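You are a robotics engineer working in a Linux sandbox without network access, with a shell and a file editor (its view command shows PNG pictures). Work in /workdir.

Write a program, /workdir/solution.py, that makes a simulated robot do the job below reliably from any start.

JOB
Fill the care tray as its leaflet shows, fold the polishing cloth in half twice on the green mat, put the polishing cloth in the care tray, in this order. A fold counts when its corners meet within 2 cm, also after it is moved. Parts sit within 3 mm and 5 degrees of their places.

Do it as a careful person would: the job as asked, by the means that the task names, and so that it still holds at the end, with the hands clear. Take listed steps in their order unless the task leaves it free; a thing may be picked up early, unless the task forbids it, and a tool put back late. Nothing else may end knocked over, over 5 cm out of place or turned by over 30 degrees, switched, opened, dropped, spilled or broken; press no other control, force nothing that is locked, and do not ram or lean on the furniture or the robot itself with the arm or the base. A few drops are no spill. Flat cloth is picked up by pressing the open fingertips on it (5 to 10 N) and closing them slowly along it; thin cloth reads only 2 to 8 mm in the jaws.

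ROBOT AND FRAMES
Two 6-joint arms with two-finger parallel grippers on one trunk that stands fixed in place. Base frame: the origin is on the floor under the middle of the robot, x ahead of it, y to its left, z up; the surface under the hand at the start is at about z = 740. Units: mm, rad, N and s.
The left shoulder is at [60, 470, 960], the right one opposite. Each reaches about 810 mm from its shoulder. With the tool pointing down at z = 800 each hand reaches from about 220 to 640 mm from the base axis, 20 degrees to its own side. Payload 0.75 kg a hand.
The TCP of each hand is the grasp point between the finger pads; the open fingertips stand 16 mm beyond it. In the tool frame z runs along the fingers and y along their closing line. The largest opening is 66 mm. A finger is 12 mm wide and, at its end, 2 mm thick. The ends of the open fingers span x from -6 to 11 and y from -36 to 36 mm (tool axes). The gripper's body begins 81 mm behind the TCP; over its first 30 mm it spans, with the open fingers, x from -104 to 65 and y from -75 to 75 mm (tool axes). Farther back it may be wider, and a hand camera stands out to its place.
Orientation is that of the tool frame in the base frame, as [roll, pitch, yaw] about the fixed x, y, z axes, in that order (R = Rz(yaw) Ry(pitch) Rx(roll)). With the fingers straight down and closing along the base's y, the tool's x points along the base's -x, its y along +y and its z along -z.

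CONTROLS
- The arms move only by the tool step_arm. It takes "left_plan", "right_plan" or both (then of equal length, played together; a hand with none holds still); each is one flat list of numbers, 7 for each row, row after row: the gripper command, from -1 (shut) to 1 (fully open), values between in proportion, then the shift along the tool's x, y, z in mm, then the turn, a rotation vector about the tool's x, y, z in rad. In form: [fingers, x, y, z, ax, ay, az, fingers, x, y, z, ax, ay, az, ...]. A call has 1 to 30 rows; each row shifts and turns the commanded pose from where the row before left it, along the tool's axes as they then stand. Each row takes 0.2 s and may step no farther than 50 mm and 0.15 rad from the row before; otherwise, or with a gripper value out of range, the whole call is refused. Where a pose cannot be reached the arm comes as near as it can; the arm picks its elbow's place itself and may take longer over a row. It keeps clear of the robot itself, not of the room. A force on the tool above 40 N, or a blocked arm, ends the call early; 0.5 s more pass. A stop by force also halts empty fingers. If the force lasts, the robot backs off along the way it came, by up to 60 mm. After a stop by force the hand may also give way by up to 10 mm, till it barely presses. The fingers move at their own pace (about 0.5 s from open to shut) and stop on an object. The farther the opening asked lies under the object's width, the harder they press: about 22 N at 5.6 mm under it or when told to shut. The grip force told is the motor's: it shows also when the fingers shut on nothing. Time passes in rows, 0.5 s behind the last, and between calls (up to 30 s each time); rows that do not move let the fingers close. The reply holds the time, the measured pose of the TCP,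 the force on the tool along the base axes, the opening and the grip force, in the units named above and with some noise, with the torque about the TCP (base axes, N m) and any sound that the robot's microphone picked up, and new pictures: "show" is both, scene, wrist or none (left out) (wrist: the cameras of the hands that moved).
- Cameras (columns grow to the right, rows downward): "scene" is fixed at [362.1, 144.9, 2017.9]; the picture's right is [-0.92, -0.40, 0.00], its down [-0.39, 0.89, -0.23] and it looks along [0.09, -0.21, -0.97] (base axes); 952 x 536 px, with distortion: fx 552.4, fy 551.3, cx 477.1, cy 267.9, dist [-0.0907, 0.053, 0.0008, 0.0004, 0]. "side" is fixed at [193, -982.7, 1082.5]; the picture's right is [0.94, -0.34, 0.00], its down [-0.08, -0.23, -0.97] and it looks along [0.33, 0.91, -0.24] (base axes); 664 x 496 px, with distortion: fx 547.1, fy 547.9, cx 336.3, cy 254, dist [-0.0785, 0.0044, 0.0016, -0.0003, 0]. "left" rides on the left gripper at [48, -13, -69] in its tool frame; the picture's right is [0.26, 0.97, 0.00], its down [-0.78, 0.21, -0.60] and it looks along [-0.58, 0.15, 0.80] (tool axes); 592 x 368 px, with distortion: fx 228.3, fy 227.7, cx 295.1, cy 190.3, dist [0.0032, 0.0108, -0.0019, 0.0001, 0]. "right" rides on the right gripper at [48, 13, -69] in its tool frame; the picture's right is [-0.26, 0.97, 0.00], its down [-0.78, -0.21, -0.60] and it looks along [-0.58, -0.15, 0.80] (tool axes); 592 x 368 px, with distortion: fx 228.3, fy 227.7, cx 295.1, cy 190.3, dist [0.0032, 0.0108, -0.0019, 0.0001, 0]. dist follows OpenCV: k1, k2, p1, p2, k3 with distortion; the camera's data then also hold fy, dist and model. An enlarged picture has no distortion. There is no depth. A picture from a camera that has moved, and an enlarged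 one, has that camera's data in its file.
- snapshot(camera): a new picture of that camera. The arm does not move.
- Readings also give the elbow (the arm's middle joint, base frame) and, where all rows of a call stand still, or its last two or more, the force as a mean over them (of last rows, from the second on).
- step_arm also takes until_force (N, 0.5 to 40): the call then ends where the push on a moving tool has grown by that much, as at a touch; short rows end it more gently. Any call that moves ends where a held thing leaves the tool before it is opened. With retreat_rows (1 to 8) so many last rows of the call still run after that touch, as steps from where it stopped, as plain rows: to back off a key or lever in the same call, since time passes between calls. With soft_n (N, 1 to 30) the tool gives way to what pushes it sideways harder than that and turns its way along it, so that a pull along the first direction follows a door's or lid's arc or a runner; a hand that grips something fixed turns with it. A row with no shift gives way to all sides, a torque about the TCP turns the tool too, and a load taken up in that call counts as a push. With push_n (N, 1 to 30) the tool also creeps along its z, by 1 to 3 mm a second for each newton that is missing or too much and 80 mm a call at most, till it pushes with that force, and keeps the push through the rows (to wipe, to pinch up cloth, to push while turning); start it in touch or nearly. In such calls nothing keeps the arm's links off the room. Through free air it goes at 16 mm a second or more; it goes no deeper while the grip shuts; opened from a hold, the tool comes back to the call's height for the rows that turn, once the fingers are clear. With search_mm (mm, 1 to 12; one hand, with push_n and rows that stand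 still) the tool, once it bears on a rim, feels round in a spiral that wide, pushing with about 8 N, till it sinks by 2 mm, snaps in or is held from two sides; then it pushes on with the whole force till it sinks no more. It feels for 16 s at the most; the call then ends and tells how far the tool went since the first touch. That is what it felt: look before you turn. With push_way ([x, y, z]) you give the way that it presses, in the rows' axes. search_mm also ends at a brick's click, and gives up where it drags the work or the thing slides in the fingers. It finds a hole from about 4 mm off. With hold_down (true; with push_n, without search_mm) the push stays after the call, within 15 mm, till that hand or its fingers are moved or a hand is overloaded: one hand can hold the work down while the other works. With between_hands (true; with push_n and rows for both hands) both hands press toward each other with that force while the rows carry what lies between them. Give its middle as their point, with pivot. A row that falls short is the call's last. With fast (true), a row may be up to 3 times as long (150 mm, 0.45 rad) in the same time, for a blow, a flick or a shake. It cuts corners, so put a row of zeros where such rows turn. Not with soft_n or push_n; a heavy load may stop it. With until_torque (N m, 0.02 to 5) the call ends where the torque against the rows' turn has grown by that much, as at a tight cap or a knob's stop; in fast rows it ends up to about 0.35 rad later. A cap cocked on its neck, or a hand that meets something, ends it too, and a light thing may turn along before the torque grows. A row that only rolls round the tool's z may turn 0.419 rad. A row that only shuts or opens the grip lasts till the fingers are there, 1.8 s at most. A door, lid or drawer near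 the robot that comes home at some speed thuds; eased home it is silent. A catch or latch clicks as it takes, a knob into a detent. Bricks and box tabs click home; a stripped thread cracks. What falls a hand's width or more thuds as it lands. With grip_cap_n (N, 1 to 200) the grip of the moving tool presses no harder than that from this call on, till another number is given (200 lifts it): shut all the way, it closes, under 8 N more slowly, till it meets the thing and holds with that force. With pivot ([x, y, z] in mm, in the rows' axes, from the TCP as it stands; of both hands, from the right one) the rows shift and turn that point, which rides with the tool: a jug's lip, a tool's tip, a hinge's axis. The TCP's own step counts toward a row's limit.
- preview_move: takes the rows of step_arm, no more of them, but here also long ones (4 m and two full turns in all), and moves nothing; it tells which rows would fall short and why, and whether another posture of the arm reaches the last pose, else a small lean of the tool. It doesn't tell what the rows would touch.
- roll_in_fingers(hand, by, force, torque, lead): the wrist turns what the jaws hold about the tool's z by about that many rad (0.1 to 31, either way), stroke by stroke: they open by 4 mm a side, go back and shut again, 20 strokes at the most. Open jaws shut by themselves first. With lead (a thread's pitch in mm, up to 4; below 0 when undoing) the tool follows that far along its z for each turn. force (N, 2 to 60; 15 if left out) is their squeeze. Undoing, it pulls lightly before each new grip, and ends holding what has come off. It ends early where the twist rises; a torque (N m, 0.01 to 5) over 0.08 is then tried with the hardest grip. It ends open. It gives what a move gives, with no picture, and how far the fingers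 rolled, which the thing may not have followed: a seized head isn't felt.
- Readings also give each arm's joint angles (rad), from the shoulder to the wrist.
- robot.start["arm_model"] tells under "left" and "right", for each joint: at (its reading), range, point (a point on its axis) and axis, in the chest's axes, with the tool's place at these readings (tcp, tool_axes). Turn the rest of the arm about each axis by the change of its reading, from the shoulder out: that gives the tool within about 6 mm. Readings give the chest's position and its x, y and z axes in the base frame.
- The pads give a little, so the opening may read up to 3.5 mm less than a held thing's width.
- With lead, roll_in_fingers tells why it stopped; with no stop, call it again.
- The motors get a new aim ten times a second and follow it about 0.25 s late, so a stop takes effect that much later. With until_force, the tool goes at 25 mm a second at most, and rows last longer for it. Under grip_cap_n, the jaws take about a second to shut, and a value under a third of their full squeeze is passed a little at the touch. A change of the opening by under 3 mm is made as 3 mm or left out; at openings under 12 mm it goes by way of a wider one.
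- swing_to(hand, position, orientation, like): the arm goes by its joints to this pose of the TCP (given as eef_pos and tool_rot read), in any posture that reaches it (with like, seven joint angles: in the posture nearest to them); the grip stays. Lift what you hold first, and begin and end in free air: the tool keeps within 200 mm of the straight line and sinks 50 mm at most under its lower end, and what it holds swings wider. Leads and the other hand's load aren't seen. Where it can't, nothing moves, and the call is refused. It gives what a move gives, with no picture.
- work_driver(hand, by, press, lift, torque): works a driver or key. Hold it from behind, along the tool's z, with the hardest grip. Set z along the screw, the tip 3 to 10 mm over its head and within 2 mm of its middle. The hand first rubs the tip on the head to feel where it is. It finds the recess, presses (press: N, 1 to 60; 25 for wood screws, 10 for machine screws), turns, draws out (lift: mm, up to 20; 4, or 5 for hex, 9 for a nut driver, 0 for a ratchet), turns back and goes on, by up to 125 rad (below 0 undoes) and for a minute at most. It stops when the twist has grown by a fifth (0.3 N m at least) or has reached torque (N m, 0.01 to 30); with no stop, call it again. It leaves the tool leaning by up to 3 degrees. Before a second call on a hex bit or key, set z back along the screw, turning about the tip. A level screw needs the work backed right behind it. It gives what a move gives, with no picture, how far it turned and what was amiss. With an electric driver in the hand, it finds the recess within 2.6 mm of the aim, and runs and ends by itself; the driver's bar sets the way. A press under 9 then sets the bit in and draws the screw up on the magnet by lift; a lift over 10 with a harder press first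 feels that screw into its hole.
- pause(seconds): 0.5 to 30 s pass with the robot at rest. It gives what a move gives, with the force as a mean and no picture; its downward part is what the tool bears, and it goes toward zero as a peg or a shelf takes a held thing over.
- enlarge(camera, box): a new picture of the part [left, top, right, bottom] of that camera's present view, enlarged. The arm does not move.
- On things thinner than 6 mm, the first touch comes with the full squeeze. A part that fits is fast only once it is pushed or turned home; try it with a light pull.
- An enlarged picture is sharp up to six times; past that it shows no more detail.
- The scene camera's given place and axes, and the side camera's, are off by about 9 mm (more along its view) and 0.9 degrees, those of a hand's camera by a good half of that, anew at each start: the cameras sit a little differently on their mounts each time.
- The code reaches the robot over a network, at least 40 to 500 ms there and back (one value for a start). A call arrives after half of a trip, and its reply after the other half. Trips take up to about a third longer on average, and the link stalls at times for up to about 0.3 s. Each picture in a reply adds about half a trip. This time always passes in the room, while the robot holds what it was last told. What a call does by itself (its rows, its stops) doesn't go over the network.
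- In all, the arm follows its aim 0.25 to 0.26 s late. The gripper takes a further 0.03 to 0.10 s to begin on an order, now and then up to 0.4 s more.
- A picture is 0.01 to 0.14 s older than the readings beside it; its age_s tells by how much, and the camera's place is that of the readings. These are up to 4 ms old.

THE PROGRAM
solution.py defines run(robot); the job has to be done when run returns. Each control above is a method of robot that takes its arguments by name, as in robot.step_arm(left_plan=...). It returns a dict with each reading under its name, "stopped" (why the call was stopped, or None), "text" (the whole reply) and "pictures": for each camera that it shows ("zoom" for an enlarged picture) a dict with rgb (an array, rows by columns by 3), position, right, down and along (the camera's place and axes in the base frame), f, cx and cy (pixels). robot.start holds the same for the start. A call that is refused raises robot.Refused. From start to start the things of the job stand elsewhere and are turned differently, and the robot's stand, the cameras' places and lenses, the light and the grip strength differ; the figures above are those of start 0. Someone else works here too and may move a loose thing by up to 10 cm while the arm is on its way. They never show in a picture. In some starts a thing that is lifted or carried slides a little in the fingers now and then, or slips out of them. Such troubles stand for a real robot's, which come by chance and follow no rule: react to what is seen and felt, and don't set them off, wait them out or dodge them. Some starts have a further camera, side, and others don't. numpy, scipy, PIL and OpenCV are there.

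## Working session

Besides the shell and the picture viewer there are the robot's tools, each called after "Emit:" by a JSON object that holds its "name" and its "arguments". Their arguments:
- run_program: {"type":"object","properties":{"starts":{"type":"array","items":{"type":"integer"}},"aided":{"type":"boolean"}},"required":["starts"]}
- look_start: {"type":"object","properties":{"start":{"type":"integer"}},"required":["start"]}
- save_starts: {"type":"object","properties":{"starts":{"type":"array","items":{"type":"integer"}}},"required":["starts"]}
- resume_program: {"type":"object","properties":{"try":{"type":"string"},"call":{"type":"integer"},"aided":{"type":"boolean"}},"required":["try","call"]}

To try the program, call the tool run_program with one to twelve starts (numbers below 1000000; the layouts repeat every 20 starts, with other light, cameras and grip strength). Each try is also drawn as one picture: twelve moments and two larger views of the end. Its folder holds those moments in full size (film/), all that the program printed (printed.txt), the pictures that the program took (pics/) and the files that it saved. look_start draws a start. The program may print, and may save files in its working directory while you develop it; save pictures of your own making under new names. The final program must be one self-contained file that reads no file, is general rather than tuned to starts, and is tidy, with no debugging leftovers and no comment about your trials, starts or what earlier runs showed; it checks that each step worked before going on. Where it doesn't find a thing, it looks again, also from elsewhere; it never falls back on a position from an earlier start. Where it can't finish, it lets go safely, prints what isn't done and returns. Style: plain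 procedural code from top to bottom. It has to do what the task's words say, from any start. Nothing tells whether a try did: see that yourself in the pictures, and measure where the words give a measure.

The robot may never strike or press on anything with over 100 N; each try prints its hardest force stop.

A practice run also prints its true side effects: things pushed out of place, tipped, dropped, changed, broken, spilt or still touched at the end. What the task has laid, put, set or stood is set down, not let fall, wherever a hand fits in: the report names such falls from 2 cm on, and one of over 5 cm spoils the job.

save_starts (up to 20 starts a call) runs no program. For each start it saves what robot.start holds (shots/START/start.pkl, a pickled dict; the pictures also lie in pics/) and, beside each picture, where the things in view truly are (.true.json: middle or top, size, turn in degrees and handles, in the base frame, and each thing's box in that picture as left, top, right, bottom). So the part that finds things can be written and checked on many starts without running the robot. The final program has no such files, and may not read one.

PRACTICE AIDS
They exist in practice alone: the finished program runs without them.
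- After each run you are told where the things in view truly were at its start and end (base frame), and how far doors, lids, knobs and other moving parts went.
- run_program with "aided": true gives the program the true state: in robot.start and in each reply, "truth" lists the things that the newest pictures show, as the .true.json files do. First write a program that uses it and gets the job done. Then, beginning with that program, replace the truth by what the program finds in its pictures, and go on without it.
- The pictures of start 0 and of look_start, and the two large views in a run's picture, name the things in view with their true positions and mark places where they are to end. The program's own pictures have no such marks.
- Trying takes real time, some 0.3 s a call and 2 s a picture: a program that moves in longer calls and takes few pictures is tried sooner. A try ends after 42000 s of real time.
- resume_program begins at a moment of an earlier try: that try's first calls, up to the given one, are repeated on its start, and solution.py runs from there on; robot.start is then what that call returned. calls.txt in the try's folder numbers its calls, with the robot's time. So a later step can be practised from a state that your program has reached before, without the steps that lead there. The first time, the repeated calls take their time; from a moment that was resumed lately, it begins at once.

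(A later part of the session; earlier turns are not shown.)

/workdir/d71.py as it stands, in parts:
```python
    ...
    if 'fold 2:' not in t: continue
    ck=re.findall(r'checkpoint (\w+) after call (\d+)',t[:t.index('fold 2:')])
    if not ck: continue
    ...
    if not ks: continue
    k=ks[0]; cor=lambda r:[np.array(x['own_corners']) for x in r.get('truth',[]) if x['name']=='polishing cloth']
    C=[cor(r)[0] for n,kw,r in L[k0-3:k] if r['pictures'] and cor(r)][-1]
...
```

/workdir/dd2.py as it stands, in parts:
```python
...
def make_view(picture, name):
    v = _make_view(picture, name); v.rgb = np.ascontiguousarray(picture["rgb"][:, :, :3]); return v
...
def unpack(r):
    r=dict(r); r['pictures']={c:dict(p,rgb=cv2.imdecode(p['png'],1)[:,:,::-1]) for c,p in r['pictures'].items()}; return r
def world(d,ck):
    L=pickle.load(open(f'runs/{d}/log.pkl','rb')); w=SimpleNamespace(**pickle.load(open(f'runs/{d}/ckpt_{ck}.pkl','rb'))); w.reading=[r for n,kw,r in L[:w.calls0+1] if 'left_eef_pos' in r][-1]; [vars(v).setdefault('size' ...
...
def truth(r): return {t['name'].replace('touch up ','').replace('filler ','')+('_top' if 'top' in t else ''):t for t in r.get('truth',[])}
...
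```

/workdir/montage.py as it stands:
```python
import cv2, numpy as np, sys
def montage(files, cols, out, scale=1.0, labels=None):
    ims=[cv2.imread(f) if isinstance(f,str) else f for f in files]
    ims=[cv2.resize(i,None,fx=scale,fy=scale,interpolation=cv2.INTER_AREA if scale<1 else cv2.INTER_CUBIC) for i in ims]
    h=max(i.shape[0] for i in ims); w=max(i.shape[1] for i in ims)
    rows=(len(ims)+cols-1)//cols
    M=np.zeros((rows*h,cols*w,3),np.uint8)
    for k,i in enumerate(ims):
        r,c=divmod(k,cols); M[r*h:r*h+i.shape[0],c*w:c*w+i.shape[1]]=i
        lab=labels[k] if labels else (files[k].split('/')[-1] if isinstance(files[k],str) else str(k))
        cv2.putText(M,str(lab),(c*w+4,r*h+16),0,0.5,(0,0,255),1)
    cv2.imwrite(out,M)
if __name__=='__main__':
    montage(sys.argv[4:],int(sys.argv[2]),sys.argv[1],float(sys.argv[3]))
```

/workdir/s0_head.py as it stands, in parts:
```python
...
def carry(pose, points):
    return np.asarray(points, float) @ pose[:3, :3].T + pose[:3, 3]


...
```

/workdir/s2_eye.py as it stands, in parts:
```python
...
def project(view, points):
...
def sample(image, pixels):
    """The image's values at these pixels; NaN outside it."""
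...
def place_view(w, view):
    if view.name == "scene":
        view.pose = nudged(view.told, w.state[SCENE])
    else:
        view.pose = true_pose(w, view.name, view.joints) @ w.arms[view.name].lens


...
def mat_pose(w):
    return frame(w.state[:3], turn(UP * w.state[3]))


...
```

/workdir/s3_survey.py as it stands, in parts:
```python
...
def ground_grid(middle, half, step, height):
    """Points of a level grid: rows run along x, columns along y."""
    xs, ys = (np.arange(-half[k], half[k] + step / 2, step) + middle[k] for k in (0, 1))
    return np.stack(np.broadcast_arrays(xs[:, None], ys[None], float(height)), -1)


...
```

```bash
cd /workdir && timeout 550 python3 d71.py 096 097 098 102 104 108 2>&1 | cut -c1-170
```

```text
108_503 l N-F -2.0  3.0 | x   4.1   4.0 d  -0.7  34.8 F [ 0 -2 10] | x   4.4   4.4 d  26.7  29.7 F [-1 -2 12] | lean 0.0 l 2.5 -> 37
098_413 l N-F -1.0  1.0 | x   0.5   0.5 d   0.7  35.8 F [-1 -2 12] | x   1.7   1.7 d  23.9  29.6 F [-1 -3 11] | lean 0.8 l 2.6 -> 32
098_414 l N-F -1.0  1.0 | x   1.3   1.5 d   2.5  37.9 F [-2 -3 15] | x   3.0   3.0 d  25.0  31.3 F [-1 -3 10] | lean 0.1 l 2.7 -> 42
104_461 l N-F -0.1  3.0 | x   3.3   3.4 d   0.6  36.2 F [-1 -3  8] | x   3.7   3.7 d  26.5  33.5 F [-1 -4 14] | lean 0.7 l 2.9 -> 19
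096_406 l N-F -1.0  0.0 | x   2.1   2.2 d   3.0  41.1 F [ 1 -1  8] | x   1.7   1.7 d  31.6  34.5 F [-2 -3  9] | lean 0.3 l 3.0 -> 28
096_410 l N-F -2.0  1.0 | x   4.4   4.8 d   4.0  42.2 F [ 0 -2 10] | x   5.4   5.5 d  32.6  38.3 F [ 0 -2 11] | lean 1.7 l 3.0 -> 26
104_470 l N-F -1.0  1.0 | x   2.6   3.0 d   1.1  36.9 F [-4 -6 14] | x   3.4   3.5 d  29.0  33.2 F [-1 -2 11] | lean 0.1 l 3.0 -> 36
096_400 r N-F -1.0  1.0 | x  -1.8  -1.9 d   7.4  45.7 F [ 0 -2  3] | x  -3.6  -3.5 d  37.1  41.1 F [ 1 -4 11] | lean 25.9 l 3.1 -> 24
104_463 l N-F -2.0  1.0 | x  -1.9  -1.6 d  -0.7  34.6 F [ 0 -1  1] | x  -0.3  -0.2 d  24.8  31.0 F [-2 -2 10] | lean 0.5 l 3.8 -> 21
098_420 r N-F -3.0 -1.0 | x  -0.8  -1.0 d  -2.5  33.1 F [-2  3  5] | x  -2.0  -1.9 d  26.1  30.1 F [ 1 -7 13] | lean 25.8 l 4.2 -> 16
098_418 l N-F -2.0 -0.0 | x   0.6   0.9 d  -3.6  32.4 F [-1 -5 10] | x   2.2   2.2 d  26.2  30.5 F [-2 -7 17] | lean 0.0 l 4.4 -> 14
104_466 l N-F -2.0 -2.0 | x  -2.2  -1.8 d  -3.7  31.9 F [ 0 -3  9] | x  -3.9  -3.8 d  14.4  26.6 F [-3 -2  1] | lean -0.3 l 4.4 -> 14
096_402 l N-F -1.0 -2.0 | x   2.3   2.7 d   1.2  38.4 F [1 1 0] | x   3.3   3.4 d  23.9  29.9 F [-3 -5 14] | lean -0.0 l 4.8 -> 14
096_408 l N-F -1.0  2.0 | x   3.0   3.0 d   0.4  38.4 F [-3 -5 14] | x   3.3   3.2 d  18.3  32.5 F [-2 -2  1] | lean 0.7 l 4.8 -> 17
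097_402 l N-F -2.0 -1.0 | x   0.9   1.0 d   1.4  37.0 F [-4 -7 15] | x   2.3   2.3 d  24.3  30.3 F [-3 -6 12] | lean 0.6 l 4.8 -> 14
097_407 l N-F -1.0 -0.0 | x   3.3   3.7 d  -1.4  34.8 F [-3 -5 14] | x   4.0   4.1 d  27.3  33.8 F [-1 -1 11] | lean 0.5 l 4.8 -> 17
098_412 l N-F  1.0  3.0 | x   4.0   4.6 d  -5.5  30.1 F [-3 -6 12] | x   5.4   5.4 d  22.4  27.2 F [ 0 -2  6] | lean 0.1 l 4.8 -> 13
098_417 l N-F -4.0  0.0 | x   2.7   3.3 d   1.6  37.2 F [-2 -2 12] | x   4.4   4.4 d  25.3  30.2 F [-1 -3 12] | lean 0.3 l 4.8 -> 14
098_430 l N-F  0.0  0.0 | x   2.5   2.8 d   3.6  38.8 F [-2 -4 14] | x   3.8   3.8 d  24.5  31.3 F [-3 -5 13] | lean 0.6 l 4.8 -> 14
096_401 l N-F  0.0 -1.0 | x   0.1   0.7 d  -0.7  37.8 F [ 0 -2 10] | x   1.4   1.5 d  24.4  30.7 F [-2 -7 12] | lean -0.1 l 5.0 -> 14
104_462 l N-F -2.0  0.0 | x   1.4   1.9 d   1.7  37.6 F [-3 -5 15] | x   2.3   2.4 d  24.1  30.7 F [-4 -7 13] | lean 0.5 l 5.0 -> 16
104_464 l N-F -1.0  0.0 | x   2.8   2.9 d   1.5  37.1 F [-5 -5  9] | x   3.2   3.1 d  19.0  32.9 F [-2 -2  1] | lean 0.5 l 5.0 -> 13
104_473 l N-F -1.0 -1.0 | x   1.7   2.7 d   1.6  37.6 F [-2 -4 12] | x   3.8   3.9 d  26.8  33.1 F [-3 -5 11] | lean 0.6 l 5.0 -> 12
108_501 l N-F -1.0 -1.0 | x   1.2   1.5 d   3.0  38.1 F [ 0 -1 12] | x   1.9   1.9 d  23.6  30.2 F [-4 -7 11] | lean 0.2 l 5.0 -> 10
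108_505 l N-F -1.0  0.0 | x   3.0   3.5 d  -1.4  34.2 F [ 0 -4  6] | x   3.3   3.3 d  24.8  30.0 F [-1 -3 10] | lean 0.0 l 5.0 -> 10
108_507 l N-F -0.0  1.0 | x   2.2   2.2 d   0.7  36.1 F [-2 -5 17] | x   3.4   3.4 d  25.3  31.1 F [-3 -2  9] | lean 0.6 l 5.0 -> 12
098_419 l N-F  0.0  0.0 | x   0.7   0.6 d   1.4  36.8 F [-2 -6 10] | x   1.3   1.3 d  24.5  30.9 F [-2 -4 12] | lean 0.3 l 5.1 -> 12
104_474 l N-F -1.0  0.0 | x   2.0   2.2 d   1.1  36.4 F [-3 -3 13] | x   3.5   3.5 d  26.8  33.1 F [-2 -5 14] | lean -0.0 l 5.1 -> 15
096_403 l N-F -1.0 -2.0 | x   3.6   3.7 d   6.3  44.3 F [-2 -3 16] | x   5.2   5.3 d  31.4  37.3 F [-1 -2  9] | lean 0.9 l 5.3 -> 15
098_415 l N-F -1.0 -1.0 | x   0.5   1.3 d  -1.8  34.0 F [-2 -4 10] | x   1.2   1.2 d  25.3  31.3 F [-1 -3 14] | lean 0.1 l 5.3 -> 13
108_509 l N-F -1.0 -1.0 | x  -0.2  -0.6 d   4.1  39.4 F [ 0 -2 10] | x   1.0   1.0 d  23.7  30.1 F [-3 -6 11] | lean 0.0 l 5.4 -> 14
098_416 l N-F -1.0 -0.0 | x   1.8   2.1 d   1.5  37.2 F [-4 -7 13] | x   4.2   4.3 d  25.5  32.4 F [-3 -6 14] | lean 0.5 l 6.1 -> 16
096_405 l N-F  1.0  0.0 | x   3.1   3.6 d   4.2  42.6 F [-3 -5 16] | x   4.6   4.7 d  31.8  38.6 F [-1 -3 11] | lean 0.6 l 6.2 -> 11
098_425 l N-F  0.0  0.0 | x  -0.7  -0.2 d   4.5  40.4 F [-2 -3 15] | x   1.1   1.2 d  26.0  33.1 F [-2 -6 12] | lean 0.3 l 6.2 -> 9
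104_469 l N-F -1.0  1.0 | x   2.5   2.7 d   0.9  36.5 F [ 0 -3  8] | x   4.3   4.3 d  20.4  27.3 F [-2 -7 12] | lean 0.2 l 6.2 -> 15
096_409 l N-F -1.0  0.0 | x   3.5   3.8 d   0.9  39.1 F [-1 -4 12] | x   3.1   3.1 d  29.8  36.8 F [-1 -2 10] | lean 0.8 l 6.3 -> 16
098_421 l N-F  1.0 -1.0 | x   3.3   4.2 d  -6.9  29.8 F [-3 -5 11] | x   4.1   4.2 d  18.6  26.4 F [-2 -7 13] | lean -0.3 l 7.0 -> 17
096_404 l N-F  1.0  2.0 | x   0.2   0.3 d  -1.8  36.2 F [-1 -2 10] | x   0.1   0.1 d  25.3  32.6 F [-3 -3  9] | lean 0.2 l 7.1 -> 14
104_468 l N-F  0.0  0.0 | x  -1.1  -0.8 d   3.7  39.3 F [-3 -5 17] | x  -0.9  -0.8 d  29.3  37.4 F [0 0 1] | lean 0.7 l 8.5 -> 30
```

```bash
cd /workdir
cat > d94.py <<'E'
from dd2 import *
import re
ims=[];lab=[]
for d in sys.argv[1:]:
    d=d.replace('_','_start'); t=open(f'runs/{d}/notes.txt').read()
    ck=re.findall(r'checkpoint (\w+) after call (\d+)',t[:t.index('fold 2:')])[-1]
    L,w=world(d,ck[0]); k=int(ck[1]); r=unpack(L[k][2]); v=make_view(r['pictures']['zoom'],'scene'); place_view(w,v)
    c=truth(r)['polishing cloth']; C=carry(mat_pose(w),np.array(c['own_corners'])-w.true_mat+[0,0,2])
    g=ground_grid(C[3]+[-72,-20,0],(95,50),0.4,C[3][2]); im=np.nan_to_num(sample(v.rgb,project(v,g)))[::-1,::-1,::-1]
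    ims.append(np.clip(im,0,255).astype(np.uint8)); lab.append(d[:3]+d[-4:]); print(d,ck,(C[0]-C[3]).round(),(C[1]-C[2]).round(),'len',np.linalg.norm(C[0]-C[1]).round(),np.linalg.norm(C[2]-C[3]).round())
montage(ims,8,'v/a.png',labels=lab)
E
python3 d94.py 108_503 104_461 104_470 104_463 098_413 098_414 096_406 096_410 108_501 108_505 108_509 104_474 104_473 104_466 098_430 096_403; cat q23.py q24.py
```

```text
108_start503 ('step10', '307') [-2. -3. -1.] [-0. -1. -2.] len 285.0 287.0
104_start461 ('step10', '298') [ 0. -3. -2.] [-2. -3.  0.] len 286.0 286.0
104_start470 ('step10', '298') [-1. -1. -2.] [-1. -2. -1.] len 289.0 288.0
104_start463 ('step10', '296') [-2. -1. -1.] [ 1. -0. -2.] len 286.0 287.0
098_start413 ('step10', '334') [-1. -1. -2.] [-1. -2. -2.] len 287.0 286.0
098_start414 ('step10', '309') [-1. -1. -2.] [-1. -0. -2.] len 287.0 288.0
096_start406 ('step9', '279') [-1.  0. -1.] [-0. -1. -2.] len 287.0 286.0
096_start410 ('step9', '307') [-2. -1. -1.] [-0. -1. -2.] len 287.0 287.0
108_start501 ('step10', '355') [-1.  1. -1.] [ 1.  2. -1.] len 285.0 286.0
108_start505 ('step10', '288') [-1. -0. -1.] [ 2.  2. -1.] len 285.0 287.0
108_start509 ('step10', '290') [-1.  1. -1.] [ 0.  1. -2.] len 285.0 285.0
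104_start474 ('step10', '299') [-1.  0. -1.] [ 0.  1. -2.] len 286.0 287.0
104_start473 ('step10', '288') [-1.  1. -1.] [-1.  2. -2.] len 286.0 287.0
104_start466 ('step10', '292') [-2.  2. -1.] [ 2.  3. -1.] len 285.0 286.0
098_start430 ('step10', '313') [ 0.  0. -2.] [-0. -2. -2.] len 287.0 285.0
096_start403 ('step9', '293') [-1.  2. -1.] [ 1.  1. -2.] len 287.0 286.0
def run(robot):
    w = _load(robot, f'098_start{_start_no()}', 'step10'); hand = 'left'; arm = w.arms[hand]
    L = _pickle.load(open(f'/workdir/runs/098_start{_start_no()}/log.pkl', 'rb')); p = dict(L[0][2]['pictures']['side']); p['rgb'] = cv2.imdecode(p['png'], 1); w.sidepic = p; del L
    w.robot.start.setdefault('truth', [])
    arm.gap, arm.load = 0.0, 2.6
    arm.trail = [shifted(true_pose(w, hand), [0, 4, -15]), true_pose(w, hand)]
    def shots():
        look(w, hand, carry(true_pose(w, hand), [(x, y, z) for x in (-40, 40) for y in (-50, 50) for z in (0, 15)])); _judge(w, 'FOLD1')
        p = true_pose(w, hand)[:3, 3]; _snap(w, 'scene', np.array([[p[0] + x, p[1] + y, 745] for x in (-90, 90) for y in (-90, 50)])); _judge(w, 'FOLD1')
    shots()
    put_cloth_back(w)
    shots()
    persist(w, change_cloth, fold_second, "folded once", "folded twice")
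    persist(w, square_cloth)
    persist(w, change_cloth, stow_cloth, "folded twice", "in the tray")
def _shots(w, hand):
    look(w, hand, carry(true_pose(w, hand), [(x, y, z) for x in (-40, 40) for y in (-50, 50) for z in (0, 15)])); _judge(w, 'FOLD1', True)
def shut_on_cloth(w, hand, thinnest, thickest, force, old=shut_on_cloth):
    if thinnest > 3: return old(w, hand, thinnest, thickest, force)
    arm = w.arms[hand]
    set_gap(w, {hand: [0] * 5}, **pressing(w, hand, force))
    note('   weak', w.reading[hand + "_finger_gap"], w.reading[hand + "_finger_force"])
    _shots(w, hand)
    arm.load, arm.trail = w.reading[hand + "_finger_gap"], [true_pose(w, hand)]
    return True
def scoop(w, hand, *a, old=scoop):
    old(w, hand, *a); _shots(w, hand)
def run(robot):
    w = _hybrid(robot, f'098_start{_start_no()}', 'step10')
    persist(w, change_cloth, fold_second, "folded once", "folded twice")
```

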